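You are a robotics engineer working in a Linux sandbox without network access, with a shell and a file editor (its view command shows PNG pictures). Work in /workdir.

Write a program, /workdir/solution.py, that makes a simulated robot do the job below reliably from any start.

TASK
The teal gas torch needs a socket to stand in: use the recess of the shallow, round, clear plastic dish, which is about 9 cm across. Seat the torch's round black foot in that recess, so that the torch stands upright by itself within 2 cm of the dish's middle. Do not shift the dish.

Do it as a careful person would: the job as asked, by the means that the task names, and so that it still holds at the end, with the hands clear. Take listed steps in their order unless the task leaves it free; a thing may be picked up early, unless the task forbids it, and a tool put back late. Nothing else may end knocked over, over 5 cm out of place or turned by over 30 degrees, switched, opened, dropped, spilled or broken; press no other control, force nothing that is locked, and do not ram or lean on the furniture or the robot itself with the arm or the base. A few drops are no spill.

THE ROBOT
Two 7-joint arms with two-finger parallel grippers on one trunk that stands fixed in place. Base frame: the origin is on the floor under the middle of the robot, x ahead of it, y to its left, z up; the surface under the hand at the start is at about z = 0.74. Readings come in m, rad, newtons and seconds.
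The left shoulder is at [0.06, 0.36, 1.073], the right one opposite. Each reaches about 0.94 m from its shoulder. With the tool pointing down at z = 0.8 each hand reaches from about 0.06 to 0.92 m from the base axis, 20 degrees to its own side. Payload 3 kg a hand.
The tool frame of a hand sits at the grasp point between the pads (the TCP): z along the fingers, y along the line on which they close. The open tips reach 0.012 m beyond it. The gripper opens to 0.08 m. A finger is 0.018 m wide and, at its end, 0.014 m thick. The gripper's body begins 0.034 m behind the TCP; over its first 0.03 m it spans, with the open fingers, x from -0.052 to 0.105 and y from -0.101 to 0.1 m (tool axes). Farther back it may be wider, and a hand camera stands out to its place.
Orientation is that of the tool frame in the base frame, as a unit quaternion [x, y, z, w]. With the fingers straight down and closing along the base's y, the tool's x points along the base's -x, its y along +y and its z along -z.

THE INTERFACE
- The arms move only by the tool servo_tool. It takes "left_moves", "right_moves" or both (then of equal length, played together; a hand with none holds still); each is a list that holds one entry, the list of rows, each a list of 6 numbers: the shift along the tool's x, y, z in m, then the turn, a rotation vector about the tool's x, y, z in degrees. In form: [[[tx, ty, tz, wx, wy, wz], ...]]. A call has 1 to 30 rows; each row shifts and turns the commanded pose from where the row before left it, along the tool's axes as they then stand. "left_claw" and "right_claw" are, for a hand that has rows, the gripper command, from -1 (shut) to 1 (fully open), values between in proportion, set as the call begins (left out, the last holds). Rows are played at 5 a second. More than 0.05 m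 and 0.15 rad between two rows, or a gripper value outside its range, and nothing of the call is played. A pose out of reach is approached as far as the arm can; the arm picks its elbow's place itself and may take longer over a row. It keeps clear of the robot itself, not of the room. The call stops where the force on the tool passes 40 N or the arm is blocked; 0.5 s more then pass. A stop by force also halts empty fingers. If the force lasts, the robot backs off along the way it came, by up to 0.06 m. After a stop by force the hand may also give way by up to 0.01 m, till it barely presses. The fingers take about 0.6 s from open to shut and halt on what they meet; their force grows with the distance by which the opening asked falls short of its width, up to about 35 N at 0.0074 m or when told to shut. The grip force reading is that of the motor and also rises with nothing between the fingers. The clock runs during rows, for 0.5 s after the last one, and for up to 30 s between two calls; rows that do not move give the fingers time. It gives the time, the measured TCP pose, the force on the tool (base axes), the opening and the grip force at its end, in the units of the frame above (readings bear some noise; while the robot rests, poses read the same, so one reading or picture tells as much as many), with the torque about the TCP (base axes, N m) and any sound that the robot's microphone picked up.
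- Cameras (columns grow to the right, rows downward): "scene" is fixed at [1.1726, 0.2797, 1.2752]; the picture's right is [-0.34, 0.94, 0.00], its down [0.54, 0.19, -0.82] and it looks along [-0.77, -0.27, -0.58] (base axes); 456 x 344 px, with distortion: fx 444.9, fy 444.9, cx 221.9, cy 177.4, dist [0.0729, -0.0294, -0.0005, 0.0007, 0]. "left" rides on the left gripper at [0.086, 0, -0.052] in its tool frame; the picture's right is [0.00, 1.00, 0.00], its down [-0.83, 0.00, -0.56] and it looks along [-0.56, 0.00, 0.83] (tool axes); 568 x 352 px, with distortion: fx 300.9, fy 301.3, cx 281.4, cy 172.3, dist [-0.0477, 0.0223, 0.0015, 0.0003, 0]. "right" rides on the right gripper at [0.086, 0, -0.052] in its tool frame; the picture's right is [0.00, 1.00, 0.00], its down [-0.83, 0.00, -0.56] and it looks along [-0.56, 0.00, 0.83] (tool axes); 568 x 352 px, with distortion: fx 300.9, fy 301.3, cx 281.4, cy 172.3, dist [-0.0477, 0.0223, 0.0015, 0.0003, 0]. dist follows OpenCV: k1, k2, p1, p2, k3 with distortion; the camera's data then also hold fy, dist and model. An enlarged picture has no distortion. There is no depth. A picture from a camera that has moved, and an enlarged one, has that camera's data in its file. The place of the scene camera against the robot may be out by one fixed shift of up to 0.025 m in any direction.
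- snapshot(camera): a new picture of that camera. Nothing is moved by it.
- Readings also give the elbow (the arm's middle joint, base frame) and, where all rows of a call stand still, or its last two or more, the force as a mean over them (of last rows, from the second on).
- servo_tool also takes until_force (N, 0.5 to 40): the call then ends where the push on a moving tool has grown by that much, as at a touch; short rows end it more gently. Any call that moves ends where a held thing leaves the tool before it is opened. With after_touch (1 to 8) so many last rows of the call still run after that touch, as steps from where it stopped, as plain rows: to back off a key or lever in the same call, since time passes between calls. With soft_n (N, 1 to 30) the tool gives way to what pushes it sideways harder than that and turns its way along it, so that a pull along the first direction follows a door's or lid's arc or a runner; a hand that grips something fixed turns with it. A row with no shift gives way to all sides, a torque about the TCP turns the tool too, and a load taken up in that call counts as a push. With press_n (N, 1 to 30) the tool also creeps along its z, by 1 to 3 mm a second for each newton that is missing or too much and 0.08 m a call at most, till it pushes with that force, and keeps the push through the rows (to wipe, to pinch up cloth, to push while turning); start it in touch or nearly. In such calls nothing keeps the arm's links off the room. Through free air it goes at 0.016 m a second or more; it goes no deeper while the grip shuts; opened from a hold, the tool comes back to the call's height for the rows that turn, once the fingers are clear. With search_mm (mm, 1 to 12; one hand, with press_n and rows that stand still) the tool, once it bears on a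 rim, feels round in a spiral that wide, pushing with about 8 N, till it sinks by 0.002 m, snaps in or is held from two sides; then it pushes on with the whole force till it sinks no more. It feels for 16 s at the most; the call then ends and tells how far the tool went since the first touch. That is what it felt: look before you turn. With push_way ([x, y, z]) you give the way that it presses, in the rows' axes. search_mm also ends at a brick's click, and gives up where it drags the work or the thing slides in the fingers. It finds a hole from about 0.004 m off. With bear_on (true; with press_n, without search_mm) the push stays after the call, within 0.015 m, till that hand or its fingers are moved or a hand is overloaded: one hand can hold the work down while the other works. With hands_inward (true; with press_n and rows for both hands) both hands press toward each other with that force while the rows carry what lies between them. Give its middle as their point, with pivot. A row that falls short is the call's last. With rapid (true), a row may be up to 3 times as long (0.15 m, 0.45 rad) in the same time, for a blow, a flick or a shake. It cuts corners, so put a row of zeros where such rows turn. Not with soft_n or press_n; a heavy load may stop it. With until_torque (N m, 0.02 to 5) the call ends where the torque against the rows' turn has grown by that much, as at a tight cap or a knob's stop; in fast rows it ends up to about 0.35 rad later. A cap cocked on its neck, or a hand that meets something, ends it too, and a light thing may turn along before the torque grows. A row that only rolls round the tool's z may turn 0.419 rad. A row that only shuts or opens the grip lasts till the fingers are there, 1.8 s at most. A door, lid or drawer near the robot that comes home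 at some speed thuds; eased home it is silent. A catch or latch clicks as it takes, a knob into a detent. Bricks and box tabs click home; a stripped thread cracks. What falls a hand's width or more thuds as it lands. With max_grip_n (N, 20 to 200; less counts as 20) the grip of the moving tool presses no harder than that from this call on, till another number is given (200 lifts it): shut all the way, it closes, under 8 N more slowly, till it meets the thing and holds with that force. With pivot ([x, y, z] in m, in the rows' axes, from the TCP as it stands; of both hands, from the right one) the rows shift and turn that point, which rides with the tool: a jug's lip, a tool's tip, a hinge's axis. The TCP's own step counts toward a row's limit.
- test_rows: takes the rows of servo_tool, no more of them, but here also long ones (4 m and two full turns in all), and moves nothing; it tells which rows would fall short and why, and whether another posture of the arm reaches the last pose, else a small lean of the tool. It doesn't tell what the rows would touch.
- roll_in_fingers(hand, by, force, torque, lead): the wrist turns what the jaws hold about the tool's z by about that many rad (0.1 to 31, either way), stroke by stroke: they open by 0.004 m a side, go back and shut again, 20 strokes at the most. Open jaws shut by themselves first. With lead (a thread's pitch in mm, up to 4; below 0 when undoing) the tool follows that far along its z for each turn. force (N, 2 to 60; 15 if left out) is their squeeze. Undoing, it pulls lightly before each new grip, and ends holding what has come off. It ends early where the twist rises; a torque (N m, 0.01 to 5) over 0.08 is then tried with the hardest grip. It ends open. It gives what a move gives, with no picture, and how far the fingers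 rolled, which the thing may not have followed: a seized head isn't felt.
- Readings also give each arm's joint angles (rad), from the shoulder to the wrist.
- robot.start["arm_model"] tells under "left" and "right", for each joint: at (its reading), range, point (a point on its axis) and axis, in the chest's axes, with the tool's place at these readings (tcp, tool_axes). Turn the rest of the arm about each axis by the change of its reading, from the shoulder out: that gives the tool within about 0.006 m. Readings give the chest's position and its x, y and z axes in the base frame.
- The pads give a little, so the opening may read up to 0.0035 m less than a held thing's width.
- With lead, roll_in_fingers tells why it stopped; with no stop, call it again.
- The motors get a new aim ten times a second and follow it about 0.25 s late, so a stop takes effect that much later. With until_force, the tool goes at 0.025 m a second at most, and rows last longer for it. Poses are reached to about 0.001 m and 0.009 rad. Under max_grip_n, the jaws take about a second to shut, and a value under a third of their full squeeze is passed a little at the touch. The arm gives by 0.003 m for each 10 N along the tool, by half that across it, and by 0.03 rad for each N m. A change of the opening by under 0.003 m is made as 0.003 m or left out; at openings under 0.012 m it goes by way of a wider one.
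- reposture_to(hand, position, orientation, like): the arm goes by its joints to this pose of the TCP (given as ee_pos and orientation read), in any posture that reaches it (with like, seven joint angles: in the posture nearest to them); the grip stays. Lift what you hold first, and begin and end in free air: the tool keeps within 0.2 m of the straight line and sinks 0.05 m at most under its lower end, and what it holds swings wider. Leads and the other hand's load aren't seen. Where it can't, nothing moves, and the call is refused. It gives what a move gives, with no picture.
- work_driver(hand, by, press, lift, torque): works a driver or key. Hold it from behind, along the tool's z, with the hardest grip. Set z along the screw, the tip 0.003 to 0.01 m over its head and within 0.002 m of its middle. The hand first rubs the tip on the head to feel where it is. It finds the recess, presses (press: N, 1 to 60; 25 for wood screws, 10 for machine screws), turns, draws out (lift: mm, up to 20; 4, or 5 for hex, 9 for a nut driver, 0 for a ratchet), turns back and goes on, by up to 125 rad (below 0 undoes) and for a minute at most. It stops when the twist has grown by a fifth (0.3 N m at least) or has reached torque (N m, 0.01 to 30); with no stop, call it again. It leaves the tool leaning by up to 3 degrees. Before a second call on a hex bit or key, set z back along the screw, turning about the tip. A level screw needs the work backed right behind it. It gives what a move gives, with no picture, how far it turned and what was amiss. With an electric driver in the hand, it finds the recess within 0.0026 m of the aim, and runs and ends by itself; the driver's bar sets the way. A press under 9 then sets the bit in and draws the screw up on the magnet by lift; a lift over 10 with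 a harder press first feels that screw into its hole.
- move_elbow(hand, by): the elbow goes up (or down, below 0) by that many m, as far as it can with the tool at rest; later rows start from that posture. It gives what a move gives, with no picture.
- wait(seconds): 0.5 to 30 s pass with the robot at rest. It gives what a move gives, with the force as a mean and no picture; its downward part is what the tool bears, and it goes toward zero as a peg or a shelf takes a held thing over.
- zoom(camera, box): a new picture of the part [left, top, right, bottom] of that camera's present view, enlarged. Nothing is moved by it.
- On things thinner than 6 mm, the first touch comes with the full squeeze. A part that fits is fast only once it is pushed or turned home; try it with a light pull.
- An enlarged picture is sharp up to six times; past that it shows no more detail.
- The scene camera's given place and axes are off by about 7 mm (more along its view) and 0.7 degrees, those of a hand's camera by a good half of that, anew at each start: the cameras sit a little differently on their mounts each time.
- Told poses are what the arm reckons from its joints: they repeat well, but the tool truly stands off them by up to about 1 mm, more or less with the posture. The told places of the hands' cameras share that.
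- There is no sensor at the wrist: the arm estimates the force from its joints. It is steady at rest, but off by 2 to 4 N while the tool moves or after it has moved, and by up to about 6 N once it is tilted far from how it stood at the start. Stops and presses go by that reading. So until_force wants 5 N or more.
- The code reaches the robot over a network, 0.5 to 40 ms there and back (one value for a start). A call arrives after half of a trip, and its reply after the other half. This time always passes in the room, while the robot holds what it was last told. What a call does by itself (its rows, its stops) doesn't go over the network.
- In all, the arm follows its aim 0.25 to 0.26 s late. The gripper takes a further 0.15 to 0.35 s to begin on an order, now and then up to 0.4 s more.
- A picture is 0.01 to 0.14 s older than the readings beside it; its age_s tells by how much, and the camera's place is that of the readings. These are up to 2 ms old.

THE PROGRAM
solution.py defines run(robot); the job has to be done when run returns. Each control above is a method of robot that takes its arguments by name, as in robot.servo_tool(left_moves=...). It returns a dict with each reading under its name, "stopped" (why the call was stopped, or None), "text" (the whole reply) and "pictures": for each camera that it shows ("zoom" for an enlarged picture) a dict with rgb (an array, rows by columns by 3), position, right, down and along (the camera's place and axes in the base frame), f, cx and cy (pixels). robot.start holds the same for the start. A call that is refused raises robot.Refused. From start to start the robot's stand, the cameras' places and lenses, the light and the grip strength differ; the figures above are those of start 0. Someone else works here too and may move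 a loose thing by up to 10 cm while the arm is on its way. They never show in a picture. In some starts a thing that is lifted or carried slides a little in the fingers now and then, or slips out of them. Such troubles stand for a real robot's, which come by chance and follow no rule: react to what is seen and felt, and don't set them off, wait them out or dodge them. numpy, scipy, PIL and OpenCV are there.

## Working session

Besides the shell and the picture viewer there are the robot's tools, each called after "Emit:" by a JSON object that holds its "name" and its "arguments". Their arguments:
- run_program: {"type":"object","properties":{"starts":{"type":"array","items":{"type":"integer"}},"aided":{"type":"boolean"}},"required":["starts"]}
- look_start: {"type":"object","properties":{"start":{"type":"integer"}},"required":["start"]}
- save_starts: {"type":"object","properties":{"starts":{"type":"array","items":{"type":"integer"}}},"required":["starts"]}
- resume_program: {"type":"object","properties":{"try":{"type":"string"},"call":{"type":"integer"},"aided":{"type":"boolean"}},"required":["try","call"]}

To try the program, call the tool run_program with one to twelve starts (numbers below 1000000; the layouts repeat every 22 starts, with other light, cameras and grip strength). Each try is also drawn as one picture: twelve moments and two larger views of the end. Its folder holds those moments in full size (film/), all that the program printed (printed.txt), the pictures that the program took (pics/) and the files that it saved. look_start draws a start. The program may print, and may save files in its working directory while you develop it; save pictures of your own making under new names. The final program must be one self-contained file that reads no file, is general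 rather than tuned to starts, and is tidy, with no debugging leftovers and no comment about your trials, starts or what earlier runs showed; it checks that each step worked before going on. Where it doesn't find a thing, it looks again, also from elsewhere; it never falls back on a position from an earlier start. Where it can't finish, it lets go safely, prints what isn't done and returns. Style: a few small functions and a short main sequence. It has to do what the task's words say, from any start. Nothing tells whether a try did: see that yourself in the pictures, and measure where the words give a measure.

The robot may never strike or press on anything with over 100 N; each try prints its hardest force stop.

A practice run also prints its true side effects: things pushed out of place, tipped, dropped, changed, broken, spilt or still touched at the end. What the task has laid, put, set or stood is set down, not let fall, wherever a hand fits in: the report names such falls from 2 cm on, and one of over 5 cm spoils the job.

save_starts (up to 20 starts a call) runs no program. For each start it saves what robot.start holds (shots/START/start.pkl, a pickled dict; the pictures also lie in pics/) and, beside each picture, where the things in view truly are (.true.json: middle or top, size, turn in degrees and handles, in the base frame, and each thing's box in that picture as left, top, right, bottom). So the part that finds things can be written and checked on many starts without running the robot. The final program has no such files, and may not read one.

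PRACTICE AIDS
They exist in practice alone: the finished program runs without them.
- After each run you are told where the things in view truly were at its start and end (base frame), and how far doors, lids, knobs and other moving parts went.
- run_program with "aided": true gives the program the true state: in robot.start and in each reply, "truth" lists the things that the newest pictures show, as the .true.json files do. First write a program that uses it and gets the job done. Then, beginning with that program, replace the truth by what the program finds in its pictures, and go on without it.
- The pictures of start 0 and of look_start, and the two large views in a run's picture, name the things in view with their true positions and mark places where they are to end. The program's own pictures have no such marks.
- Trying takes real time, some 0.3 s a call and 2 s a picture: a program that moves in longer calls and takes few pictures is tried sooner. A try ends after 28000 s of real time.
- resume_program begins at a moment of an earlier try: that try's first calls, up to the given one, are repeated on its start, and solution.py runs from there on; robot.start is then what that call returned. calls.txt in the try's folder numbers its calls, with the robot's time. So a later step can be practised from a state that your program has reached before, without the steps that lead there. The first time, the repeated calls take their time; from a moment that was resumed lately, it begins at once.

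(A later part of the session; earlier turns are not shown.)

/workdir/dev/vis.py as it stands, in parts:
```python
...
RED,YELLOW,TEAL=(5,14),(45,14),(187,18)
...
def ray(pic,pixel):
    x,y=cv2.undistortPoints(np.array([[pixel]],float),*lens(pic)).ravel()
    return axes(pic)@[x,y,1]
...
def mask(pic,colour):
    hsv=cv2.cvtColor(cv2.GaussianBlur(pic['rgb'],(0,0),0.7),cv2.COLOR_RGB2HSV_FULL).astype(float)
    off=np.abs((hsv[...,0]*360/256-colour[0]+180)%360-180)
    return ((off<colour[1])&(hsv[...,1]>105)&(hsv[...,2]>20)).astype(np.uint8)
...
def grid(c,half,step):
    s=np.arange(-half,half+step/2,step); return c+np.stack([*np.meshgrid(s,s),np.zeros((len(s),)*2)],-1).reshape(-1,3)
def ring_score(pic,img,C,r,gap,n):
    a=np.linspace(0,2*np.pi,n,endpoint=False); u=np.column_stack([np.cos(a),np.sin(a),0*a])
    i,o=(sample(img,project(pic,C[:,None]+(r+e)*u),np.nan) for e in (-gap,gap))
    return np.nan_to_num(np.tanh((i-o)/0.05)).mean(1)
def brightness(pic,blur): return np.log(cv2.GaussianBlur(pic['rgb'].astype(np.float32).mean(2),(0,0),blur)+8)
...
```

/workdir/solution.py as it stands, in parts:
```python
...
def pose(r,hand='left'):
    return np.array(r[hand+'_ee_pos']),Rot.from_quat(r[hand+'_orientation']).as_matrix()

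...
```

View /workdir/dev/s.png

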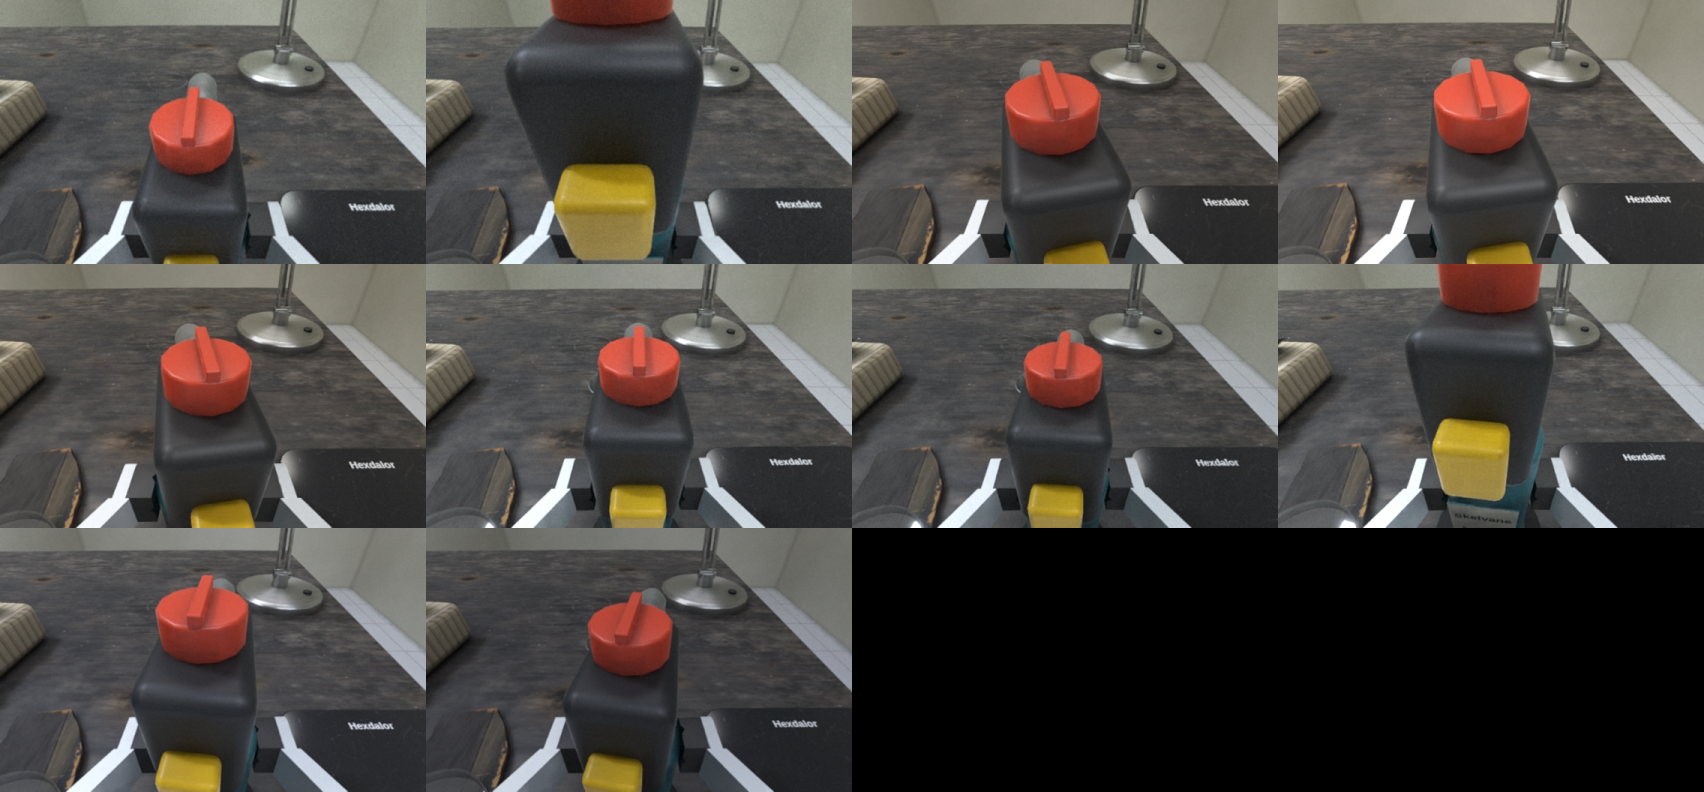

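```bash
cd /workdir/dev; cat > p6.py <<'E'
import pickle,glob
from vis import *
np.set_printoptions(precision=1,suppress=True,linewidth=200)
data=pickle.load(open('obs.pkl','rb'))
def bundle(obs,sr,sk=0.0003,sd=0.0005):
    def res(x):
        out=[x[:3]/0.004,x[3:6]/0.007]
        for j,R,c,d in obs:
            d=Rot.from_rotvec(R@x[3:6]).apply(d); u=d/np.linalg.norm(d)
            e=x[6+3*j:9+3*j]-c-R@x[:3]
            out.append(np.cross(e,u)/(sk,sd)[j])
            if j: out.append([(e-d)@u/sr])
        return np.concatenate(out)
    r=least_squares(res,np.r_[np.zeros(6),[.7,0,.8]*2]); return r.x,np.abs(r.fun[6:]).max()
h=np.array([1,-1,0])/2**.5; l=np.array([1,1,0])/2**.5
for use,sr in (([0,1,2,3],1),([0,1,2,3],0.002),([0,1,2,3],0.001),([0,1,2,3,4],0.001),([0,1,3],0.001)):
  print(use,sr)
  for name,k,d,O in data:
    obs=[]
    for i in use:
        R,c,K,D,s=O[i]; obs+=[(0,R,c,K),(1,R,c,D*1.014)]
    x,e=bundle(obs,sr); ek=(x[6:9]-k)*1000; ed=(x[9:]-d)*1000
    print('  ',name,'cam',x[:3]*1000,np.degrees(x[3:6]),'knob',ek,'dish',ed,'place %.1f %.1f'%((ed-ek)@h,ed@l),'res %.1f'%e)
    if use==[0,1,2,3] and sr==0.001:
        L=pickle.load(open(glob.glob('../runs/010_'+name.strip('/')+'/log.pkl')[0],'rb')); out=[]
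        for q in L:
            if q['tag'] in('shut','slid','held'):
                p,R=q['pose']; pic=dict(q['pic']); Q=Rot.from_rotvec(R@x[3:6]).as_matrix()
                pic['position']=pic['position']+R@x[:3]
                for a in('right','down','along'): pic[a]=Q@pic[a]
                n,lab,st,mid=cv2.connectedComponentsWithStats(mask(pic,YELLOW)); i=1+st[1:,4].argmax()
                X,Y,w,hh,_=st[i]; cols=(lab[:,X+w//4:X+3*w//4]==i).argmax(0)
                r=ray(pic,[X+w/2,np.median(cols)]); P=pic['position']+r*((p+(0.003-0.022)*h-pic['position'])@h)/(r@h)
                t=q['truth']['torch gas knob']['centre'][2]
                out.append('%s %.1f'%(q['tag'][:2],(P[2]-t)*1000))
        print('       key top - knob:',out)
E
python p6.py
```

```text
[0, 1, 2, 3] 1
   start0/ cam [ 0.7 -1.3  1.3] [ 0.2 -0.   0.2] knob [ 2.5 -0.4 -1.3] dish [ 0.8 -2.2 -2.2] place 0.1 -1.0 res 1.9
   start12 cam [-1.3  2.2 -1.6] [0.1 0.1 0.1] knob [ 1.4 -0.3  0.2] dish [ 1.4  1.  -2.3] place -0.8 1.7 res 0.6
   start20 cam [1.5 3.4 2. ] [ 0.  -0.1 -0.1] knob [ 1.1 -1.6 -1.1] dish [ 0.1 -2.  -2.5] place -0.4 -1.3 res 0.4
   start5/ cam [-0.8  1.4  1.1] [-0.2  0.1 -0.1] knob [ 0.5  0.1 -0.1] dish [ 1.  -0.6 -2.5] place 0.7 0.3 res 1.5
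   start7/ cam [ 3.4 -0.5 -3.5] [-0.5 -0.3 -0.2] knob [ 1.7  1.7 -3.3] dish [-1.8 -1.5 -1.2] place -0.2 -2.3 res 1.1
   start9/ cam [-1.8  0.3 -1.4] [-0.3 -0.4 -0.2] knob [ 2.5  0.  -1. ] dish [ 1.5  0.4 -1.9] place -0.9 1.3 res 0.8
[0, 1, 2, 3] 0.002
   start0/ cam [ 1.4 -1.3  0.4] [0.2 0.  0.2] knob [ 2.3 -0.6 -0.9] dish [ 1.1 -2.  -2.6] place 0.1 -0.6 res 2.0
   start12 cam [-2.4  1.9  0.5] [0.1 0.1 0.1] knob [ 1.9  0.1 -0.6] dish [ 0.8  0.6 -1.5] place -1.1 1.0 res 0.8
   start20 cam [1.5 3.3 2.2] [ 0.  -0.2 -0.1] knob [ 1.2 -1.6 -1.2] dish [ 0.1 -2.  -2.4] place -0.5 -1.4 res 0.8
   start5/ cam [-1.5  1.3  2.5] [-0.2  0.1 -0.1] knob [ 0.9  0.3 -0.7] dish [ 0.6 -0.8 -2. ] place 0.6 -0.2 res 1.5
   start7/ cam [ 6.1 -0.3 -8. ] [-0.4 -0.2 -0.1] knob [ 0.7  0.9 -1.5] dish [-0.6 -0.7 -2.6] place 0.2 -0.9 res 0.9
   start9/ cam [-1.9  0.2 -1.1] [-0.3 -0.4 -0.2] knob [ 2.6  0.1 -1.1] dish [ 1.4  0.3 -1.8] place -1.0 1.3 res 0.8
[0, 1, 2, 3] 0.001
   start0/ cam [ 1.6 -1.5  0.5] [ 0.2 -0.   0.2] knob [ 2.5 -0.7 -0.9] dish [ 1.1 -1.9 -2.6] place -0.1 -0.6 res 2.0
       key top - knob: ['sh -19.2', 'he -19.4', 'sh -18.6', 'sh -19.8', 'sl -18.7', 'sh -18.7', 'sh -19.1', 'sh -18.9', 'sl -16.1']
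   start12 cam [-2.4  1.8  0.7] [0.  0.  0.1] knob [ 2.   0.1 -0.7] dish [ 0.8  0.6 -1.5] place -1.2 1.0 res 1.1
       key top - knob: ['sh -18.5', 'he -19.1', 'sh -19.1', 'sh -19.0', 'sh -19.1', 'sh -19.3', 'sh -18.6']
   start20 cam [1.7 3.  2.3] [-0.  -0.2 -0.1] knob [ 1.4 -1.6 -1.2] dish [ 0.1 -2.  -2.5] place -0.7 -1.4 res 1.5
       key top - knob: ['sh -18.6', 'he -18.4', 'sh -19.0', 'sh -18.2', 'sh -19.2', 'sh -18.3', 'sl -19.1', 'sh -18.4', 'sl -20.0']
   start5/ cam [-1.4  1.1  2.7] [-0.2  0.1 -0.2] knob [ 1.   0.3 -0.7] dish [ 0.5 -0.8 -2. ] place 0.4 -0.2 res 1.5
       key top - knob: ['sh -18.9', 'he -21.9', 'sl -21.9', 'sh -19.0', 'sh -19.1', 'sl -22.6', 'sh -19.2', 'sh -19.3', 'sh -19.0', 'sl -17.6']
   start7/ cam [ 6.4 -0.4 -8.2] [-0.5 -0.3 -0.1] knob [ 0.7  0.8 -1.4] dish [-0.5 -0.6 -2.7] place 0.1 -0.8 res 1.5
       key top - knob: ['sh -21.7', 'he -24.1', 'sl -24.5', 'sl -21.6', 'sh -21.8', 'sh -22.3', 'sh -21.9', 'sl -21.9', 'sh -21.4', 'sh -21.5']
   start9/ cam [-1.8 -0.  -1. ] [-0.4 -0.4 -0.2] knob [ 2.7  0.  -1.1] dish [ 1.5  0.3 -1.9] place -1.1 1.3 res 1.2
       key top - knob: ['sh -19.5', 'he -20.0', 'sh -19.1', 'sh -19.4', 'sh -19.7', 'sl -20.6', 'sh -18.8', 'sl -16.5', 'sh -18.7']
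[0, 1, 2, 3, 4] 0.001
   start0/ cam [ 1.8 -1.4  0.3] [ 0.2 -0.1  0.2] knob [ 2.3 -0.8 -0.9] dish [ 1.2 -1.9 -2.6] place 0.0 -0.5 res 2.1
   start12 cam [-2.2  1.7  0.8] [0.  0.  0.1] knob [ 2.   0.  -0.7] dish [ 0.8  0.5 -1.6] place -1.2 0.9 res 1.1
   start20 cam [1.4 3.4 2. ] [ 0.1 -0.1 -0.1] knob [ 1.3 -1.5 -1.1] dish [ 0.2 -1.9 -2.5] place -0.5 -1.2 res 1.7
   start5/ cam [-1.4  1.8  2.3] [-0.1  0.1 -0. ] knob [ 0.6  0.5 -0.6] dish [ 0.5 -0.6 -1.9] place 0.7 -0.1 res 1.5
   start7/ cam [ 6.9 -0.8 -7.8] [-0.6 -0.4 -0.1] knob [ 0.7  0.5 -1.4] dish [-0.5 -0.8 -2.8] place 0.1 -0.9 res 1.3
   start9/ cam [-1.9  0.  -1.1] [-0.3 -0.4 -0.2] knob [ 2.7  0.  -1.1] dish [ 1.6  0.3 -1.9] place -1.0 1.3 res 1.3
[0, 1, 3] 0.001
   start0/ cam [ 0.6 -1.3 -0.6] [0.1 0.2 0.1] knob [ 1.7 -1.  -0.9] dish [ 0.4 -2.1 -2.2] place -0.2 -1.2 res 1.1
   start12 cam [-3.7  0.2  1.6] [-0.1  0.1 -0. ] knob [ 2.9 -0.1 -2.3] dish [ 1.4  0.3 -3.1] place -1.4 1.2 res 0.8
   start20 cam [1.2 2.9 2.7] [-0.  -0.2 -0.2] knob [ 1.5 -1.6 -1.5] dish [ 0.1 -2.1 -2.6] place -0.7 -1.4 res 1.0
   start5/ cam [-0.7  1.5  2.2] [-0.1  0.1 -0.1] knob [1.1 0.3 0.1] dish [ 0.4 -0.3 -0.8] place -0.1 0.1 res 0.7
   start7/ cam [ 5.6  0.4 -8. ] [-0.3 -0.2 -0.2] knob [ 0.6  1.  -1.5] dish [-1.1 -0.8 -2.9] place 0.1 -1.3 res 0.8
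   start9/ cam [-2.1  1.  -1.3] [-0.3 -0.3 -0.1] knob [ 1.9  0.2 -0.7] dish [ 0.8  0.1 -1.2] place -0.7 0.7 res 1.1
```

```bash
cd /workdir/dev; cat > p7.py <<'E'
import pickle,glob,json,time
from vis import *
np.set_printoptions(precision=3,suppress=True,linewidth=200)
print(glob.glob('../shots/0/**/*',recursive=True))
T=json.load(open(glob.glob('../shots/0/**/*scene*.true.json',recursive=True)[0]))
T=T if isinstance(T,list) else T.get('things',T)
for t in T: print(t['name'],t.get('centre'),t.get('size'),t.get('yaw'),t.get('foot_top_z'))
ranks=[]
for n in range(40):
    s=pickle.load(open(f'../shots/{n}/start.pkl','rb')); pic=s['pictures']['scene']
    T=json.load(open(glob.glob(f'../shots/{n}/**/*scene*.true.json',recursive=True)[0])); T=T if isinstance(T,list) else T.get('things',T)
    t=[x for x in T if x['name']=='clear wire dish'][0]; b=t.get('box',t.get('picture_box'))
    d=np.array(t['centre']); C=grid(np.array([*d[:2],0.75]),0.25,0.0028); S=ring_score(pic,brightness(pic,0.7),C,0.0421,0.002,40)
    out=[]
    for k in range(4):
        i=S.argmax(); out.append((round(float(S[i]),2),int(np.linalg.norm((C[i]-d)[:2])*1000))); S[np.linalg.norm(C-C[i],axis=1)<0.02]=-1
    print(n,out, np.round(s['left_ee_pos'],2))
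E
python p7.py
```

```text
['../shots/0/start.pkl', '../shots/0/pics', '../shots/0/pics/000_scene.png', '../shots/0/pics/000_left.json', '../shots/0/pics/000_left.png', '../shots/0/pics/000_scene.json', '../shots/0/pics/000_scene.true.json', '../shots/0/pics/000_right.true.json', '../shots/0/pics/000_right.png', '../shots/0/pics/000_left.true.json', '../shots/0/pics/000_right.json']
butane torch [0.723, -0.016, 0.818] [0.072, 0.098, 0.156] -135.0 [0.74, 0.896]
clear wire dish [0.799, 0.106, 0.754] [0.09, 0.089, 0.011] -135.0 [0.749, 0.76]
torch gas knob [0.713, -0.006, 0.901] None None None
kitchen scale [0.59, -0.095, 0.749] [0.17, 0.22, 0.018] -135.0 [0.74, 0.758]
kitchen scale tare button [0.491, -0.073, 0.759] None None None
torch igniter key [0.694, 0.013, 0.871] None None None
desk lamp [0.814, -0.304, 0.968] [0.17, 0.374, 0.456] -135.0 [0.74, 1.196]
sooted clay tile [0.799, 0.106, 0.744] [0.224, 0.105, 0.009] -45.0 [0.74, 0.749]
phone [0.921, 0.237, 0.794] [0.078, 0.162, 0.009] -177.0 [0.746, 0.841]
end drawer [0.679, -0.097, 0.646] None None None
steel parts cup [0.856, -0.106, 0.758] [0.056, 0.055, 0.036] -135.0 [0.74, 0.776]
phone stand [0.921, 0.27, 0.77] [0.076, 0.108, 0.061] -177.0 [0.74, 0.801]
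desk lamp switch [0.832, -0.388, 0.762] None None None
small plastic disc [0.92, 0.34, 0.742] [0.031, 0.031, 0.003] -135.0 [0.74, 0.743]
0 [(0.78, 31), (0.65, 200), (0.52, 127), (0.51, 109)] [0.62 0.26 1.05]
1 [(0.81, 26), (0.58, 124), (0.54, 176), (0.52, 208)] [0.64 0.22 1.02]
2 [(0.69, 31), (0.64, 239), (0.6, 205), (0.58, 177)] [0.62 0.28 1.04]
3 [(0.78, 22), (0.64, 227), (0.57, 78), (0.55, 115)] [0.54 0.3  1.04]
4 [(0.85, 13), (0.64, 199), (0.57, 181), (0.55, 257)] [0.64 0.18 1.02]
5 [(0.68, 245), (0.63, 240), (0.59, 25), (0.58, 84)] [0.61 0.26 1.09]
6 [(0.74, 210), (0.67, 30), (0.57, 166), (0.56, 212)] [0.47 0.23 1.07]
7 [(0.76, 9), (0.6, 99), (0.56, 123), (0.53, 99)] [0.48 0.24 1.02]
8 [(0.82, 17), (0.58, 105), (0.56, 301), (0.53, 82)] [0.56 0.21 1.  ]
9 [(0.79, 18), (0.59, 229), (0.58, 201), (0.55, 243)] [0.46 0.26 1.06]
10 [(0.95, 12), (0.57, 90), (0.56, 137), (0.55, 193)] [0.48 0.23 1.08]
11 [(0.71, 12), (0.65, 206), (0.6, 271), (0.59, 262)] [0.56 0.22 0.99]
12 [(0.82, 47), (0.54, 224), (0.54, 69), (0.54, 236)] [0.56 0.2  1.03]
13 [(0.83, 9), (0.53, 223), (0.53, 256), (0.51, 251)] [0.52 0.2  1.  ]
14 [(0.98, 22), (0.58, 41), (0.49, 130), (0.49, 200)] [0.59 0.29 0.99]
15 [(0.86, 16), (0.65, 241), (0.56, 99), (0.54, 74)] [0.56 0.2  1.03]
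16 [(0.61, 41), (0.57, 90), (0.56, 218), (0.52, 223)] [0.46 0.23 1.01]
17 [(0.71, 26), (0.7, 148), (0.55, 270), (0.55, 184)] [0.48 0.24 0.99]
18 [(0.8, 35), (0.57, 145), (0.57, 66), (0.56, 113)] [0.58 0.27 1.08]
19 [(0.92, 18), (0.54, 98), (0.53, 75), (0.53, 290)] [0.57 0.22 1.01]
20 [(0.86, 15), (0.55, 83), (0.55, 88), (0.52, 152)] [0.53 0.26 1.  ]
21 [(0.87, 26), (0.54, 81), (0.53, 169), (0.51, 82)] [0.56 0.22 1.05]
22 [(0.86, 8), (0.54, 110), (0.5, 96), (0.48, 224)] [0.64 0.25 0.98]
23 [(0.77, 20), (0.58, 182), (0.53, 216), (0.51, 168)] [0.65 0.22 1.04]
24 [(0.78, 24), (0.6, 69), (0.57, 76), (0.55, 169)] [0.5  0.17 1.06]
25 [(0.85, 12), (0.58, 221), (0.55, 258), (0.54, 91)] [0.47 0.28 1.03]
26 [(0.89, 24), (0.56, 175), (0.54, 119), (0.53, 71)] [0.62 0.29 1.08]
27 [(0.85, 18), (0.74, 252), (0.58, 79), (0.55, 170)] [0.51 0.2  1.06]
28 [(0.78, 23), (0.69, 246), (0.64, 75), (0.63, 231)] [0.62 0.28 1.06]
29 [(0.68, 19), (0.58, 109), (0.55, 126), (0.54, 210)] [0.57 0.17 1.02]
30 [(0.9, 28), (0.54, 264), (0.53, 227), (0.53, 105)] [0.47 0.26 1.08]
31 [(0.8, 18), (0.57, 241), (0.56, 135), (0.55, 99)] [0.51 0.31 0.99]
32 [(0.61, 13), (0.58, 164), (0.54, 189), (0.52, 96)] [0.66 0.19 1.01]
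33 [(0.82, 6), (0.71, 202), (0.61, 218), (0.56, 253)] [0.5  0.2  1.06]
34 [(0.84, 21), (0.63, 184), (0.54, 90), (0.51, 90)] [0.59 0.25 1.  ]
35 [(0.94, 21), (0.55, 130), (0.54, 223), (0.54, 110)] [0.5  0.21 0.99]
36 [(0.93, 28), (0.56, 206), (0.56, 141), (0.55, 124)] [0.49 0.19 1.03]
37 [(0.68, 172), (0.62, 9), (0.57, 151), (0.55, 101)] [0.51 0.18 1.06]
38 [(0.83, 21), (0.55, 229), (0.55, 243), (0.54, 132)] [0.49 0.23 1.  ]
39 [(0.74, 23), (0.64, 220), (0.55, 121), (0.55, 117)] [0.53 0.19 1.08]
```

```bash
cd /workdir; cp solution.py dev/collect.py; cat > dev/main.py <<'E'
"""Stand the teal gas torch in the recess of the clear dish.

The left hand measures torch and dish with its camera, takes the torch by its body with level
fingers, carries it low over the rim and sets it down by feel. It then measures both again, and
repeats the move until the torch is seen to be seated.
"""
from collections import namedtuple

import cv2
import numpy as np
from scipy.optimize import least_squares
from scipy.spatial.transform import Rotation

UP = np.array([0.0, 0.0, 1.0])
BENCH_Z = 0.74

# The things (m). Heights on the torch count from its sole.
KNOB_HEIGHT, KNOB_RADIUS = 0.161, 0.012   # red gas knob, on the torch's axis
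KEY_HEIGHT, KEY_REACH = 0.131, 0.035      # yellow igniter key, on the side of the head
HEAD_RADIUS, BODY_WIDTH, FOOT_RADIUS = 0.022, 0.040, 0.036
FLOOR_RADIUS, RIM_RADIUS, RIM_HEIGHT = 0.0421, 0.0445, 0.009
RED, YELLOW, TEAL = (5, 14), (45, 14), (187, 18)   # hue and its tolerance, degrees

# The robot (m, degrees).
CAMERA_PLACE, CAMERA_SIGHT = np.array([0.086, 0, -0.052]), np.array([-0.56, 0, 0.83])
RIGHT_HAND_PARK = np.array([0.42, -0.33, 1.05])
CAMERA_UP_POSTURE = [-0.3, 0.9, 0.7, 1.8, 2.2, 0.6, -0.2]
EASY_HEADING = -45   # level fingers, camera up: the left wrist has most room pointing this way
VIEWS = [(0, 70, 0, 0.33), (-40, 55, 0, 0.27), (-15, 62, 25, 0.27), (10, 80, -25, 0.27)]
SEARCH_SPOTS = [(0.75, 0.0), (0.75, 0.25), (0.75, -0.15)]

# The move (m, degrees).
GRIP_HEIGHT, GRIP_TILT, GRIP_DEPTH = 0.073, 85, 0.003
STANDOFF, CLEARANCE, CARRY_STEP, MAX_SLIDE = 0.09, 0.014, 0.015, 0.012
ATTEMPTS = 10

Layout = namedtuple("Layout", "knob key dish")
Hold = namedtuple("Hold", "place axes ahead sole_z key_z")


class Setback(Exception):
    """A step did not work out."""


# ---------------------------------------------------------------- pictures

def camera_axes(pic):
    return np.column_stack([pic["right"], pic["down"], pic["along"]])


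def lens(pic):
    matrix = [[pic["f"], 0, pic["cx"]], [0, pic.get("fy", pic["f"]), pic["cy"]], [0, 0, 1]]
    return np.array(matrix, float), np.array(pic.get("dist", np.zeros(5)), float)


def project(pic, points):
    """The pixels at which points of the base frame show."""
    local = (points - pic["position"]) @ camera_axes(pic)
    x, y = (np.clip(local[..., i] / np.maximum(local[..., 2], 1e-3), -1.5, 1.5) for i in (0, 1))
    matrix, (k1, k2, p1, p2, k3) = lens(pic)
    r2 = x * x + y * y
    gain = 1 + r2 * (k1 + r2 * (k2 + r2 * k3))
    bent = [x * gain + 2 * p1 * x * y + p2 * (r2 + 2 * x * x),
            y * gain + 2 * p2 * x * y + p1 * (r2 + 2 * y * y)]
    return np.stack(bent, -1) * np.diag(matrix)[:2] + matrix[:2, 2]


def on_plane(pic, pixel, point, normal=UP):
    """Where a pixel's line of sight meets the plane through a point."""
    x, y = cv2.undistortPoints(np.array([[pixel]], float), *lens(pic)).ravel()
    ray = camera_axes(pic) @ [x, y, 1]
    return pic["position"] + ray * ((point - pic["position"]) @ normal) / (ray @ normal)


def sample(image, pixels, outside):
    rows = pixels.reshape(-1, *pixels.shape[-2:]).astype(np.float32)
    values = cv2.remap(image.astype(np.float32), rows, None, cv2.INTER_LINEAR, borderValue=outside)
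    return values.reshape(pixels.shape[:-1])


def colour_mask(pic, colour):
    hsv = cv2.cvtColor(cv2.GaussianBlur(pic["rgb"], (0, 0), 0.7), cv2.COLOR_RGB2HSV_FULL)
    off_hue = np.abs((hsv[..., 0] * (360 / 256) - colour[0] + 180) % 360 - 180)
    return ((off_hue < colour[1]) & (hsv[..., 1] > 105) & (hsv[..., 2] > 20)).astype(np.uint8)


def patches(pic, colour):
    """The pixels (column, row) of each patch of a colour, the largest first."""
    _, labels, stats, _ = cv2.connectedComponentsWithStats(colour_mask(pic, colour))
    order = 1 + np.argsort(-stats[1:, cv2.CC_STAT_AREA])
    return [np.argwhere(labels == i)[:, ::-1] for i in order if stats[i, cv2.CC_STAT_AREA] >= 25]


def is_cut_off(pic, patch):
    return patch.min() < 1 or (patch.max(0) > np.array(pic["rgb"].shape[1::-1]) - 2).any()


def snapshot(robot, camera):
    return robot.snapshot(camera=camera)["pictures"][camera]


def close_up(robot, camera, pic, point, radius=0.06):
    """An enlarged picture round a point, or None if that is out of view."""
    middle, size = project(pic, point), np.array(pic["rgb"].shape[1::-1])
    if (middle < 0).any() or (middle > size).any():
        return None
    half = pic["f"] * radius / np.linalg.norm(point - pic["position"])
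    box = [*np.maximum(middle - half, 0), *np.minimum(middle + half, size)]
    return robot.zoom(camera=camera, box=[int(edge) for edge in box])["pictures"]["zoom"]


# ---------------------------------------------------------------- finding the things

def find_knob(pic):
    """The gas knob: a red patch of the right size with the teal body under it."""
    teal = cv2.dilate(colour_mask(pic, TEAL), np.ones((9, 9)))
    best, best_share = None, 0.15
    for patch in patches(pic, RED):
        knob = on_plane(pic, patch.mean(0), (BENCH_Z + KNOB_HEIGHT) * UP)
        size = np.sqrt(len(patch) / np.pi) / pic["f"] * ((knob - pic["position"]) @ pic["along"])
        body = knob - np.outer(np.linspace(0.055, 0.14, 20), UP)
        share = sample(teal, project(pic, body), 0).mean()
        if 0.6 < size / KNOB_RADIUS < 1.5 and share > best_share and not is_cut_off(pic, patch):
            best, best_share = knob, share
    return best


def find_key(pic, knob):
    """The igniter key: a yellow patch just under the knob."""
    for patch in patches(pic, YELLOW):
        key = on_plane(pic, patch.mean(0), knob - (KNOB_HEIGHT - KEY_HEIGHT) * UP)
        if np.linalg.norm((key - knob)[:2]) < KEY_REACH + 0.01:
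            return key
    return None


def brightness(pic, blur):
    return np.log(cv2.GaussianBlur(pic["rgb"].astype(np.float32).mean(2), (0, 0), blur) + 8)


def spokes(count):
    angles = np.linspace(0, 2 * np.pi, count, endpoint=False)
    return np.column_stack([np.cos(angles), np.sin(angles), np.zeros(count)])


def grid(middle, half, step):
    x, y = np.meshgrid(*[np.arange(-half, half + step / 2, step)] * 2)
    return middle + np.column_stack([x.ravel(), y.ravel(), np.zeros(x.size)])


def disc_score(pic, image, centres, gap, count):
    """How well the dish's floor, a faintly paler disc, fits at each centre (1 at best)."""
    inside, outside = (sample(image, project(pic, centres[:, None] + radius * spokes(count)), np.nan)
                       for radius in (FLOOR_RADIUS - gap, FLOOR_RADIUS + gap))
    return np.nan_to_num(np.tanh((inside - outside) / 0.05)).mean(1)


def fit_floor(pic, guess):
    """Score and middle of the dish's floor in a close-up; its known size gives the range."""
    image, ways = brightness(pic, 1.2), spokes(120)
    centres = np.concatenate([grid(guess + stretch * (guess - pic["position"]), 0.01, 0.001)
                              for stretch in np.linspace(-0.06, 0.06, 9)])
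    centre = centres[disc_score(pic, image, centres, 0.001, 48).argmax()]
    radii = FLOOR_RADIUS + np.linspace(-0.0015, 0.0015, 31)
    for _ in range(2):
        profiles = sample(image, project(pic, centre + radii[:, None] * ways[:, None]), np.nan)
        fall = np.nan_to_num(profiles[:, :-2] - profiles[:, 2:])
        edge = (centre + ways * radii[1:-1][fall.argmax(1), None])[fall.max(1) > 0.008, :2]
        if len(edge) < 20:
            return 0, centre
        x, y, radius = least_squares(lambda c: np.linalg.norm(edge - c[:2], axis=1) - c[2],
                                     [*centre[:2], FLOOR_RADIUS], loss="cauchy", f_scale=0.0002).x
        centre = pic["position"] + ([x, y, centre[2]] - pic["position"]) * FLOOR_RADIUS / radius
    return disc_score(pic, image, centre[None], 0.0006, 120)[0], centre


def dish_guesses(pic, around):
    """The places on the bench that look most like the dish, the likeliest first."""
    centres = grid(np.array([*around[:2], BENCH_Z + 0.01]), 0.25, 0.0028)
    scores = disc_score(pic, brightness(pic, 0.7), centres, 0.002, 40)
    for _ in range(4):
        best = centres[scores.argmax()]
        yield best
        scores[np.linalg.norm(centres - best, axis=1) < 0.02] = -1


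def find_dish(robot, camera, pic, around, last_seen=None):
    """The middle of the dish's floor, borne out by a close-up."""
    for guesses in ([] if last_seen is None else [last_seen], dish_guesses(pic, around)):
        for guess in guesses:
            zoomed = close_up(robot, camera, pic, guess)
            score, centre = (0, None) if zoomed is None else fit_floor(zoomed, guess)
            if score > (0.4 if guess is last_seen else 0.65):
                return centre
    return None


def triangulate(sightings):
    """The layout, and the error of the camera's mount, that best explain all sightings."""
    scatter = Layout(knob=0.0003, key=0.002, dish=0.0005)

    def misfit(unknowns):
        shift, turn, layout = unknowns[:3], unknowns[3:6], unknowns[6:].reshape(3, 3)
        terms = [shift / 0.004, turn / 0.007]
        for place, axes, seen in sightings:
            for name, thing, point, spread in zip(Layout._fields, layout, seen, scatter):
                if point is not None:
                    sight = Rotation.from_rotvec(axes @ turn).apply(point - place)
                    way, offset = sight / np.linalg.norm(sight), thing - place - axes @ shift
                    terms.append(np.cross(offset, way) / spread)
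                    if name == "dish":
                        terms.append([(offset - sight) @ way / 0.0015])
        return np.concatenate(terms)

    start = []
    for name in Layout._fields:
        points = [getattr(seen, name) for _, _, seen in sightings if getattr(seen, name) is not None]
        if len(points) < 3:
            raise Setback(f"the {name} was not seen from enough sides")
        start.extend(np.mean(points, axis=0))
    fit = least_squares(misfit, [0] * 6 + start)
    if np.abs(fit.fun).max() > 6:
        raise Setback("the views do not agree with each other")
    return Layout(*fit.x[6:].reshape(3, 3)), fit.x[:6]


# ---------------------------------------------------------------- the hands

def level_way(heading):
    return np.array([np.cos(np.radians(heading)), np.sin(np.radians(heading)), 0])


def tool_axes(heading, tilt, roll=0):
    """Fingers tilted from straight down toward a heading; with no roll the camera is on top."""
    return Rotation.from_euler("ZYZ", [heading, 180 - tilt, 180 + roll], degrees=True).as_matrix()


class Hand:
    """One arm with its newest reading."""

    def __init__(self, robot, side):
        self.robot, self.side, self.reading = robot, side, robot.start
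        self.mount_error = np.zeros(6)

    @property
    def place(self):
        return np.array(self.reading[self.side + "_ee_pos"])

    @property
    def axes(self):
        return Rotation.from_quat(self.reading[self.side + "_orientation"]).as_matrix()

    def play(self, rows, **options):
        self.reading = self.robot.servo_tool(**{self.side + "_moves": [rows]}, **options)

    def move(self, place, axes, step=0.03, **options):
        """Go in a straight line; tell whether the hand got there."""
        way, turn = place - self.place, Rotation.from_matrix(self.axes.T @ axes).as_rotvec()
        count = int(max(np.linalg.norm(way) / step, np.linalg.norm(turn) / 0.12)) + 1
        rows = [[*map(float, Rotation.from_rotvec(-turn * i / count).apply(self.axes.T @ way) / count),
                 *map(float, np.degrees(turn) / count)] for i in range(count)]
        for first in range(0, count, 30):
            self.play(rows[first:first + 30], **options)
            if self.reading["stopped"]:
                return False
        off_angle = Rotation.from_matrix(self.axes.T @ axes).magnitude()
        return np.linalg.norm(self.place - place) < 0.004 and off_angle < 0.04

    def reach(self, place, axes, step=0.03):
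        if not self.move(place, axes, step):
            raise Setback(f"the {self.side} hand was stopped or fell short")

    def swing(self, place, axes):
        """Go by the joints, into the posture that lets the fingers lie level, camera up."""
        self.reading = self.robot.reposture_to(
            hand=self.side, position=place.tolist(),
            orientation=Rotation.from_matrix(axes).as_quat().tolist(), like=CAMERA_UP_POSTURE)

    def claw(self, command):
        """Set the gripper; gives the opening."""
        self.play([[0] * 6] * 5, **{self.side + "_claw": command})
        return self.reading[self.side + "_width"]

    def look(self):
        """A picture from the hand's camera, corrected for the error of its mount."""
        pic = dict(snapshot(self.robot, self.side))
        turn = Rotation.from_rotvec(self.axes @ self.mount_error[3:])
        pic["right"], pic["down"], pic["along"] = turn.apply(camera_axes(pic).T)
        pic["position"] = pic["position"] + self.axes @ self.mount_error[:3]
        return pic


# ---------------------------------------------------------------- the steps

def rough_place(robot, attempt):
    """Where to look first: at the torch if a camera shows it, else at each part of the bench."""
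    for camera in ("left", "scene", "right"):
        knob = find_knob(snapshot(robot, camera))
        if knob is not None:
            return knob
    return np.array(SEARCH_SPOTS[attempt % len(SEARCH_SPOTS)])


def view_pose(aim, swing, tilt, roll, distance):
    axes = tool_axes(EASY_HEADING + swing, tilt, roll)
    middle = np.array([*aim[:2], BENCH_Z + 0.06])
    return middle - axes @ (CAMERA_PLACE + distance * CAMERA_SIGHT), axes


def survey(hand, aim, dish):
    """Measure torch and dish from several sides."""
    sightings = []
    for view in VIEWS:
        hand.move(*view_pose(aim, *view))
        pic = snapshot(hand.robot, hand.side)
        knob = find_knob(pic)
        seen = Layout(knob, None if knob is None else find_key(pic, knob),
                      find_dish(hand.robot, hand.side, pic, aim, dish))
        sightings.append((pic["position"], hand.axes, seen))
        dish = dish if seen.dish is None else seen.dish
        if knob is not None and dish is not None:
            aim = (knob + dish) / 2
    layout, hand.mount_error = triangulate(sightings)
    return layout


def is_seated(layout):
    """The knob is plumb over the dish's middle, as high as with the sole flat on the floor."""
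    offset = layout.knob - layout.dish - KNOB_HEIGHT * UP
    return np.linalg.norm(offset[:2]) < 0.007 and abs(offset[2]) < 0.004


def key_top(hand, ahead):
    """Height of the key's upper edge on the torch in the hand, or None if it is out of view."""
    pic = hand.look()
    key = next(iter(patches(pic, YELLOW)), [])
    if len(key) < 400:
        return None
    column = int(np.median(key[:, 0]))
    row = key[np.abs(key[:, 0] - column) < 5, 1].min()
    return on_plane(pic, (column, row), hand.place + (GRIP_DEPTH - HEAD_RADIUS) * ahead, ahead)[2]


def sole_z(hand, hold):
    """Height of the held torch's sole; once the key has sunk from view it is on the bench."""
    top = key_top(hand, hold.ahead)
    return BENCH_Z if top is None else hold.sole_z + top - hold.key_z


def take(hand, layout):
    """Close the fingers on the torch's body from the key's side, watching that it stays put."""
    facing = np.degrees(np.arctan2(*(layout.knob - layout.key)[1::-1]))
    heading = np.clip(EASY_HEADING, facing - 20, facing + 20)
    axes, ahead = tool_axes(heading, GRIP_TILT), level_way(heading)
    sole = layout.knob - KNOB_HEIGHT * UP
    place = sole + GRIP_HEIGHT * UP - GRIP_DEPTH * ahead
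    hand.reach(place - STANDOFF * ahead + 0.05 * UP, axes)
    for gap in (STANDOFF, STANDOFF / 2, STANDOFF / 5):
        hand.reach(place - gap * ahead, axes, step=0.015)
        pic = hand.look()
        seen = [on_plane(pic, patch.mean(0), layout.key, ahead) for patch in patches(pic, YELLOW)]
        if not any(np.linalg.norm(key - layout.key) < 0.007 for key in seen):
            raise Setback("the torch is no longer where it was seen")
    hand.reach(place, axes, step=0.01)
    width, key_z = hand.claw(-1), key_top(hand, ahead)
    if abs(width - BODY_WIDTH) > 0.005 or key_z is None:
        raise Setback("the fingers did not close on the torch's body")
    return Hold(place, axes, ahead, sole[2], key_z)


def carry(hand, hold, goal, height, max_slide):
    """Carry the sole at a height until the hand is over the goal, making up for small slides."""
    start = hand.place
    count = int(np.linalg.norm((goal - start)[:2]) / CARRY_STEP) + 2
    grip_height = None
    for x, y in np.linspace(start[:2], goal[:2], count):
        over_sole = hand.place[2] - sole_z(hand, hold)
        grip_height = grip_height or over_sole
        if over_sole > grip_height + max_slide:
            raise Setback("the torch slipped in the fingers")
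        hand.reach(np.array([x, y, height + over_sole]), hold.axes, step=0.012)


def lower(hand, hold, spot, level):
    """Lower the torch by feel; tell whether its sole came to rest at that level."""
    sole = sole_z(hand, hold)
    for _ in range(2):
        depth = np.array([*spot[:2], hand.place[2] - sole + level - 0.006])
        hand.move(depth, hold.axes, step=0.003, until_force=7)
        sole = sole_z(hand, hold)
        slide = abs(hand.place[2] - sole - GRIP_HEIGHT)
        if abs(sole - level) < 0.004 + 0.15 * slide:
            return True
    return False


def seat(hand, hold, dish):
    """Bring the held torch into the dish; after a setback, stand it on the bench again."""
    goal, height = dish - GRIP_DEPTH * hold.ahead, dish[2] + RIM_HEIGHT + CLEARANCE
    try:
        carry(hand, hold, goal, height, MAX_SLIDE)
        if not lower(hand, hold, goal, dish[2]):
            raise Setback("the foot did not come to rest on the dish's floor")
    except Setback:
        clear = np.linalg.norm((hand.place - goal)[:2]) > FOOT_RADIUS + RIM_RADIUS + 0.005
        if not (clear and lower(hand, hold, hand.place, hold.sole_z)):
            try:
                carry(hand, hold, hold.place, height, MAX_SLIDE)
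            finally:
                lower(hand, hold, hand.place, hold.sole_z)
        raise


def let_go(hand):
    """Open the fingers and draw them back level, clear of the torch."""
    hand.claw(1)
    ahead = hand.axes[:, 2] * [1, 1, 0]
    hand.move(hand.place - STANDOFF * ahead, hand.axes, step=0.015)


def run(robot):
    hand, layout = Hand(robot, "left"), None
    Hand(robot, "right").move(RIGHT_HAND_PARK, tool_axes(0, 0, 180))
    aim, dish = None, None
    for attempt in range(ATTEMPTS + 1):
        try:
            if aim is None:
                aim = rough_place(robot, attempt)
                place, axes = view_pose(aim, *VIEWS[0])
                hand.swing(place + 0.08 * UP, axes)
            around, aim = aim, None
            layout = survey(hand, around, dish)
            aim, dish = (layout.knob + layout.dish) / 2, layout.dish
            if is_seated(layout):
                print("Done: the torch stands in the dish.")
                return
            if attempt < ATTEMPTS:
                try:
                    seat(hand, take(hand, layout), dish)
                finally:
                    let_go(hand)
        except (Setback, robot.Refused) as trouble:
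            print(f"Attempt {attempt + 1}: {trouble}.")
    print("Not done: the torch was not seen to stand in the dish.")
E
cat > dev/debug.py <<'E'


# ---- development logging
import time as _time
_OUT = []
def _fmt(v):
    if isinstance(v, tuple): return '(' + ', '.join(_fmt(x) for x in v) + ')'
    if isinstance(v, np.ndarray): return str(np.round(v, 4).tolist())
    if isinstance(v, float): return '%.4f' % v
    return str(v)
def _wrap(name):
    f = globals()[name]
    def g(*a, **k):
        try:
            r = f(*a, **k)
        except Exception as e:
            _OUT.append(f'{name} raised {e!r}'); raise
        extra = ''
        if a and isinstance(a[0], Hand):
            h = a[0]; extra = f" | t={h.reading['clock']} tcp={_fmt(h.place)} w={h.reading['left_width']} stop={bool(h.reading['stopped'])}"
            if name in ('take', 'survey'): extra += f" q={h.reading['left_joint angles']}"
        _OUT.append(f'{name} -> {_fmt(r if name != "take" else (r.place, r.ahead, r.sole_z, r.key_z))}{extra}')
        return r
    globals()[name] = g
for _n in 'rough_place fit_floor triangulate survey take sole_z lower carry is_seated'.split(): _wrap(_n)
_run = run
def run(robot):
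    try:
        _run(robot)
    finally:
        open('out.txt', 'w').write('\n'.join(_OUT) + '\n')
E
cd dev; python - <<'E'
import main,base,numpy as np
from scipy.spatial.transform import Rotation as Rot
D=np.radians
print(np.abs(main.tool_axes(-60,62,25)-base.tool_axes(D(-60),D(62),True)@Rot.from_rotvec([0,0,D(25)]).as_matrix()).max(), np.abs(main.tool_axes(0,0,180)-base.tool_axes(0,0)).max())
E
cat main.py debug.py > ../solution.py
```

```text
2.220446049250313e-16 2.4492935982947064e-16
```

Emit:
{"name": "run_program", "arguments": {"starts": [0,5,7]}}

```text
start 0: the program ran to its end; ended at 46 s after 65 calls; force stops 0; side effects: none; picture: runs/011_start0/film.png
truly, at the start (base frame, m): butane torch middle [0.723, -0.016, 0.818], turned -135.0 degrees; clear wire dish middle [0.799, 0.106, 0.754], turned -135.0 degrees; torch gas knob middle [0.713, -0.006, 0.901], turned to 0.0 degrees (shut 0.0, open 120.0); kitchen scale middle [0.59, -0.095, 0.749], turned -135.0 degrees; kitchen scale tare button middle [0.491, -0.073, 0.759], slid to -0.0 (shut 0.0, open 0.002); torch igniter key middle [0.694, 0.013, 0.871], slid to -0.0 (shut 0.0, open 0.005); desk lamp middle [0.814, -0.304, 0.968], turned -135.0 degrees; sooted clay tile middle [0.799, 0.106, 0.744], turned -45.0 degrees; phone middle [0.921, 0.237, 0.794], turned -177.0 degrees; end drawer middle [0.679, -0.097, 0.646], slid to 0.0 (shut 0.0, open 0.32); steel parts cup middle [0.856, -0.106, 0.758], turned -135.0 degrees; phone stand middle [0.921, 0.27, 0.77], turned -177.0 degrees; desk lamp switch middle [0.832, -0.388, 0.762], slid to -0.0 (shut 0.0, open 0.002); small plastic disc middle [0.92, 0.34, 0.742], turned -135.0 degrees
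truly, at the end (base frame, m): butane torch middle [0.81, 0.094, 0.83], turned -135.0 degrees; clear wire dish middle [0.799, 0.106, 0.754], turned -135.0 degrees; torch igniter key middle [0.781, 0.123, 0.883], slid to -0.0 (shut 0.0, open 0.005); torch gas knob middle [0.8, 0.104, 0.914], turned to 0.0 degrees (shut 0.0, open 120.0); sooted clay tile middle [0.799, 0.106, 0.744], turned -45.0 degrees; phone middle [0.921, 0.237, 0.794], turned -177.0 degrees; phone stand middle [0.921, 0.27, 0.77], turned -177.0 degrees; wire drawer middle [0.853, 0.077, 0.646], slid to 0.0 (shut 0.0, open 0.32); balled tissue middle [1.011, 0.262, 0.749]; kitchen scale middle [0.59, -0.095, 0.749], turned -135.0 degrees; kitchen scale tare button middle [0.491, -0.073, 0.759], slid to -0.0 (shut 0.0, open 0.002); striped tissue pack middle [1.037, 0.108, 0.768]; brass sheet middle [1.028, 0.324, 0.74], turned -135.0 degrees; steel parts cup middle [0.856, -0.106, 0.758], turned -135.0 degrees; red wire coil middle [1.039, 0.317, 0.759], turned -135.0 degrees; end drawer middle [0.679, -0.097, 0.646], slid to 0.0 (shut 0.0, open 0.32)
truly, parts that move: torch gas knob turns from 0 (shut) to 120 (open) degrees: 0 at the start, 0 to 0 on the way, 0 at the end; kitchen scale tare button slides from 0 (shut) to 2 (open) mm: -0 at the start, -0 to -0 on the way, -0 at the end; torch igniter key slides from 0 (shut) to 5 (open) mm: -0 at the start, -0 to -0 on the way, -0 at the end; end drawer slides from 0 (shut) to 320 (open) mm: 0 at the start, 0 to 0 on the way, 0 at the end; desk lamp switch slides from 0 (shut) to 2 (open) mm: -0 at the start, -0 to -0 on the way, -0 at the end; wire drawer slides from 0 (shut) to 320 (open) mm: 0 at the start, 0 to 0 on the way, 0 at the end
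Done: the torch stands in the dish.

start 5: the program ran to its end; ended at 48 s after 65 calls; force stops 0; side effects: none; picture: runs/011_start5/film.png
truly, at the start (base frame, m): butane torch middle [0.759, -0.051, 0.818], turned -135.0 degrees; clear wire dish middle [0.834, 0.071, 0.754], turned -135.0 degrees; kitchen scale tare button middle [0.526, -0.109, 0.759], slid to -0.0 (shut 0.0, open 0.002); kitchen scale middle [0.626, -0.131, 0.749], turned -135.0 degrees; torch gas knob middle [0.748, -0.041, 0.901], turned to 0.0 degrees (shut 0.0, open 120.0); torch igniter key middle [0.729, -0.022, 0.871], slid to -0.0 (shut 0.0, open 0.005); end drawer middle [0.714, -0.132, 0.646], slid to 0.0 (shut 0.0, open 0.32)
truly, at the end (base frame, m): butane torch middle [0.845, 0.058, 0.83], turned -135.0 degrees; clear wire dish middle [0.834, 0.071, 0.754], turned -135.0 degrees; torch igniter key middle [0.816, 0.088, 0.883], slid to -0.0 (shut 0.0, open 0.005); torch gas knob middle [0.835, 0.069, 0.914], turned to 0.0 degrees (shut 0.0, open 120.0); sooted clay tile middle [0.834, 0.071, 0.744], turned -45.0 degrees; phone middle [0.956, 0.202, 0.794], turned -177.0 degrees; phone stand middle [0.956, 0.235, 0.77], turned -177.0 degrees; small plastic disc middle [0.955, 0.305, 0.742], turned -135.0 degrees; wire drawer middle [0.888, 0.042, 0.646], slid to 0.0 (shut 0.0, open 0.32); balled tissue middle [1.046, 0.227, 0.749]; kitchen scale middle [0.626, -0.131, 0.749], turned -135.0 degrees; brass shanked ball burr middle [1.02, 0.343, 0.742], turned -135.0 degrees; kitchen scale tare button middle [0.526, -0.109, 0.759], slid to -0.0 (shut 0.0, open 0.002); striped tissue pack middle [1.072, 0.072, 0.768]; steel parts cup middle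 [0.891, -0.141, 0.758], turned -135.0 degrees; red wire coil middle [1.074, 0.282, 0.759], turned -135.0 degrees
truly, parts that move: kitchen scale tare button slides from 0 (shut) to 2 (open) mm: -0 at the start, -0 to -0 on the way, -0 at the end; torch gas knob turns from 0 (shut) to 120 (open) degrees: 0 at the start, 0 to 0 on the way, 0 at the end; torch igniter key slides from 0 (shut) to 5 (open) mm: -0 at the start, -0 to -0 on the way, -0 at the end; end drawer slides from 0 (shut) to 320 (open) mm: 0 at the start, 0 to 0 on the way, 0 at the end; wire drawer slides from 0 (shut) to 320 (open) mm: 0 at the start, 0 to 0 on the way, 0 at the end; desk lamp switch slides from 0 (shut) to 2 (open) mm: -0 at the start, -0 to -0 on the way, -0 at the end
Done: the torch stands in the dish.

start 7: the program ran to its end; ended at 51 s after 65 calls; force stops 0; side effects: none; picture: runs/011_start7/film.png
truly, at the start (base frame, m): butane torch middle [0.794, -0.087, 0.818], turned -135.0 degrees; clear wire dish middle [0.87, 0.036, 0.754], turned -135.0 degrees; kitchen scale tare button middle [0.561, -0.144, 0.759], slid to -0.0 (shut 0.0, open 0.002); torch gas knob middle [0.783, -0.076, 0.901], turned to 0.0 degrees (shut 0.0, open 120.0); kitchen scale middle [0.661, -0.166, 0.749], turned -135.0 degrees; torch igniter key middle [0.765, -0.057, 0.871], slid to -0.0 (shut 0.0, open 0.005)
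truly, at the end (base frame, m): butane torch middle [0.881, 0.027, 0.83], turned -133.0 degrees; clear wire dish middle [0.87, 0.035, 0.754], turned -135.0 degrees; torch igniter key middle [0.85, 0.056, 0.883], slid to -0.0 (shut 0.0, open 0.005); torch gas knob middle [0.869, 0.037, 0.914], turned to 0.0 degrees (shut 0.0, open 120.0); sooted clay tile middle [0.87, 0.036, 0.744], turned -45.0 degrees; phone middle [0.992, 0.167, 0.794], turned -177.0 degrees; phone stand middle [0.992, 0.2, 0.77], turned -177.0 degrees; small plastic disc middle [0.99, 0.27, 0.742], turned -135.0 degrees; wire drawer middle [0.923, 0.007, 0.646], slid to 0.0 (shut 0.0, open 0.32); balled tissue middle [1.081, 0.192, 0.749]; kitchen scale middle [0.661, -0.166, 0.749], turned -135.0 degrees; brass shanked ball burr middle [1.055, 0.307, 0.742], turned -135.0 degrees; kitchen scale tare button middle [0.561, -0.144, 0.759], slid to -0.0 (shut 0.0, open 0.002); striped tissue pack middle [1.108, 0.037, 0.768]; brass sheet middle [1.099, 0.253, 0.74], turned -135.0 degrees; steel parts cup middle [0.926, -0.177, 0.758], turned -135.0 degrees
truly, parts that move: kitchen scale tare button slides from 0 (shut) to 2 (open) mm: -0 at the start, -0 to -0 on the way, -0 at the end; torch gas knob turns from 0 (shut) to 120 (open) degrees: 0 at the start, 0 to 0 on the way, 0 at the end; torch igniter key slides from 0 (shut) to 5 (open) mm: -0 at the start, -0 to -0 on the way, -0 at the end; end drawer slides from 0 (shut) to 320 (open) mm: 0 at the start, 0 to 0 on the way, 0 at the end; wire drawer slides from 0 (shut) to 320 (open) mm: 0 at the start, 0 to 0 on the way, 0 at the end; desk lamp switch slides from 0 (shut) to 2 (open) mm: -0 at the start, -0 to -0 on the way, -0 at the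 end; upper side drawer slides from 0 (shut) to 320 (open) mm: 45 at the start, 45 to 45 on the way, 45 at the end
Done: the torch stands in the dish.
```

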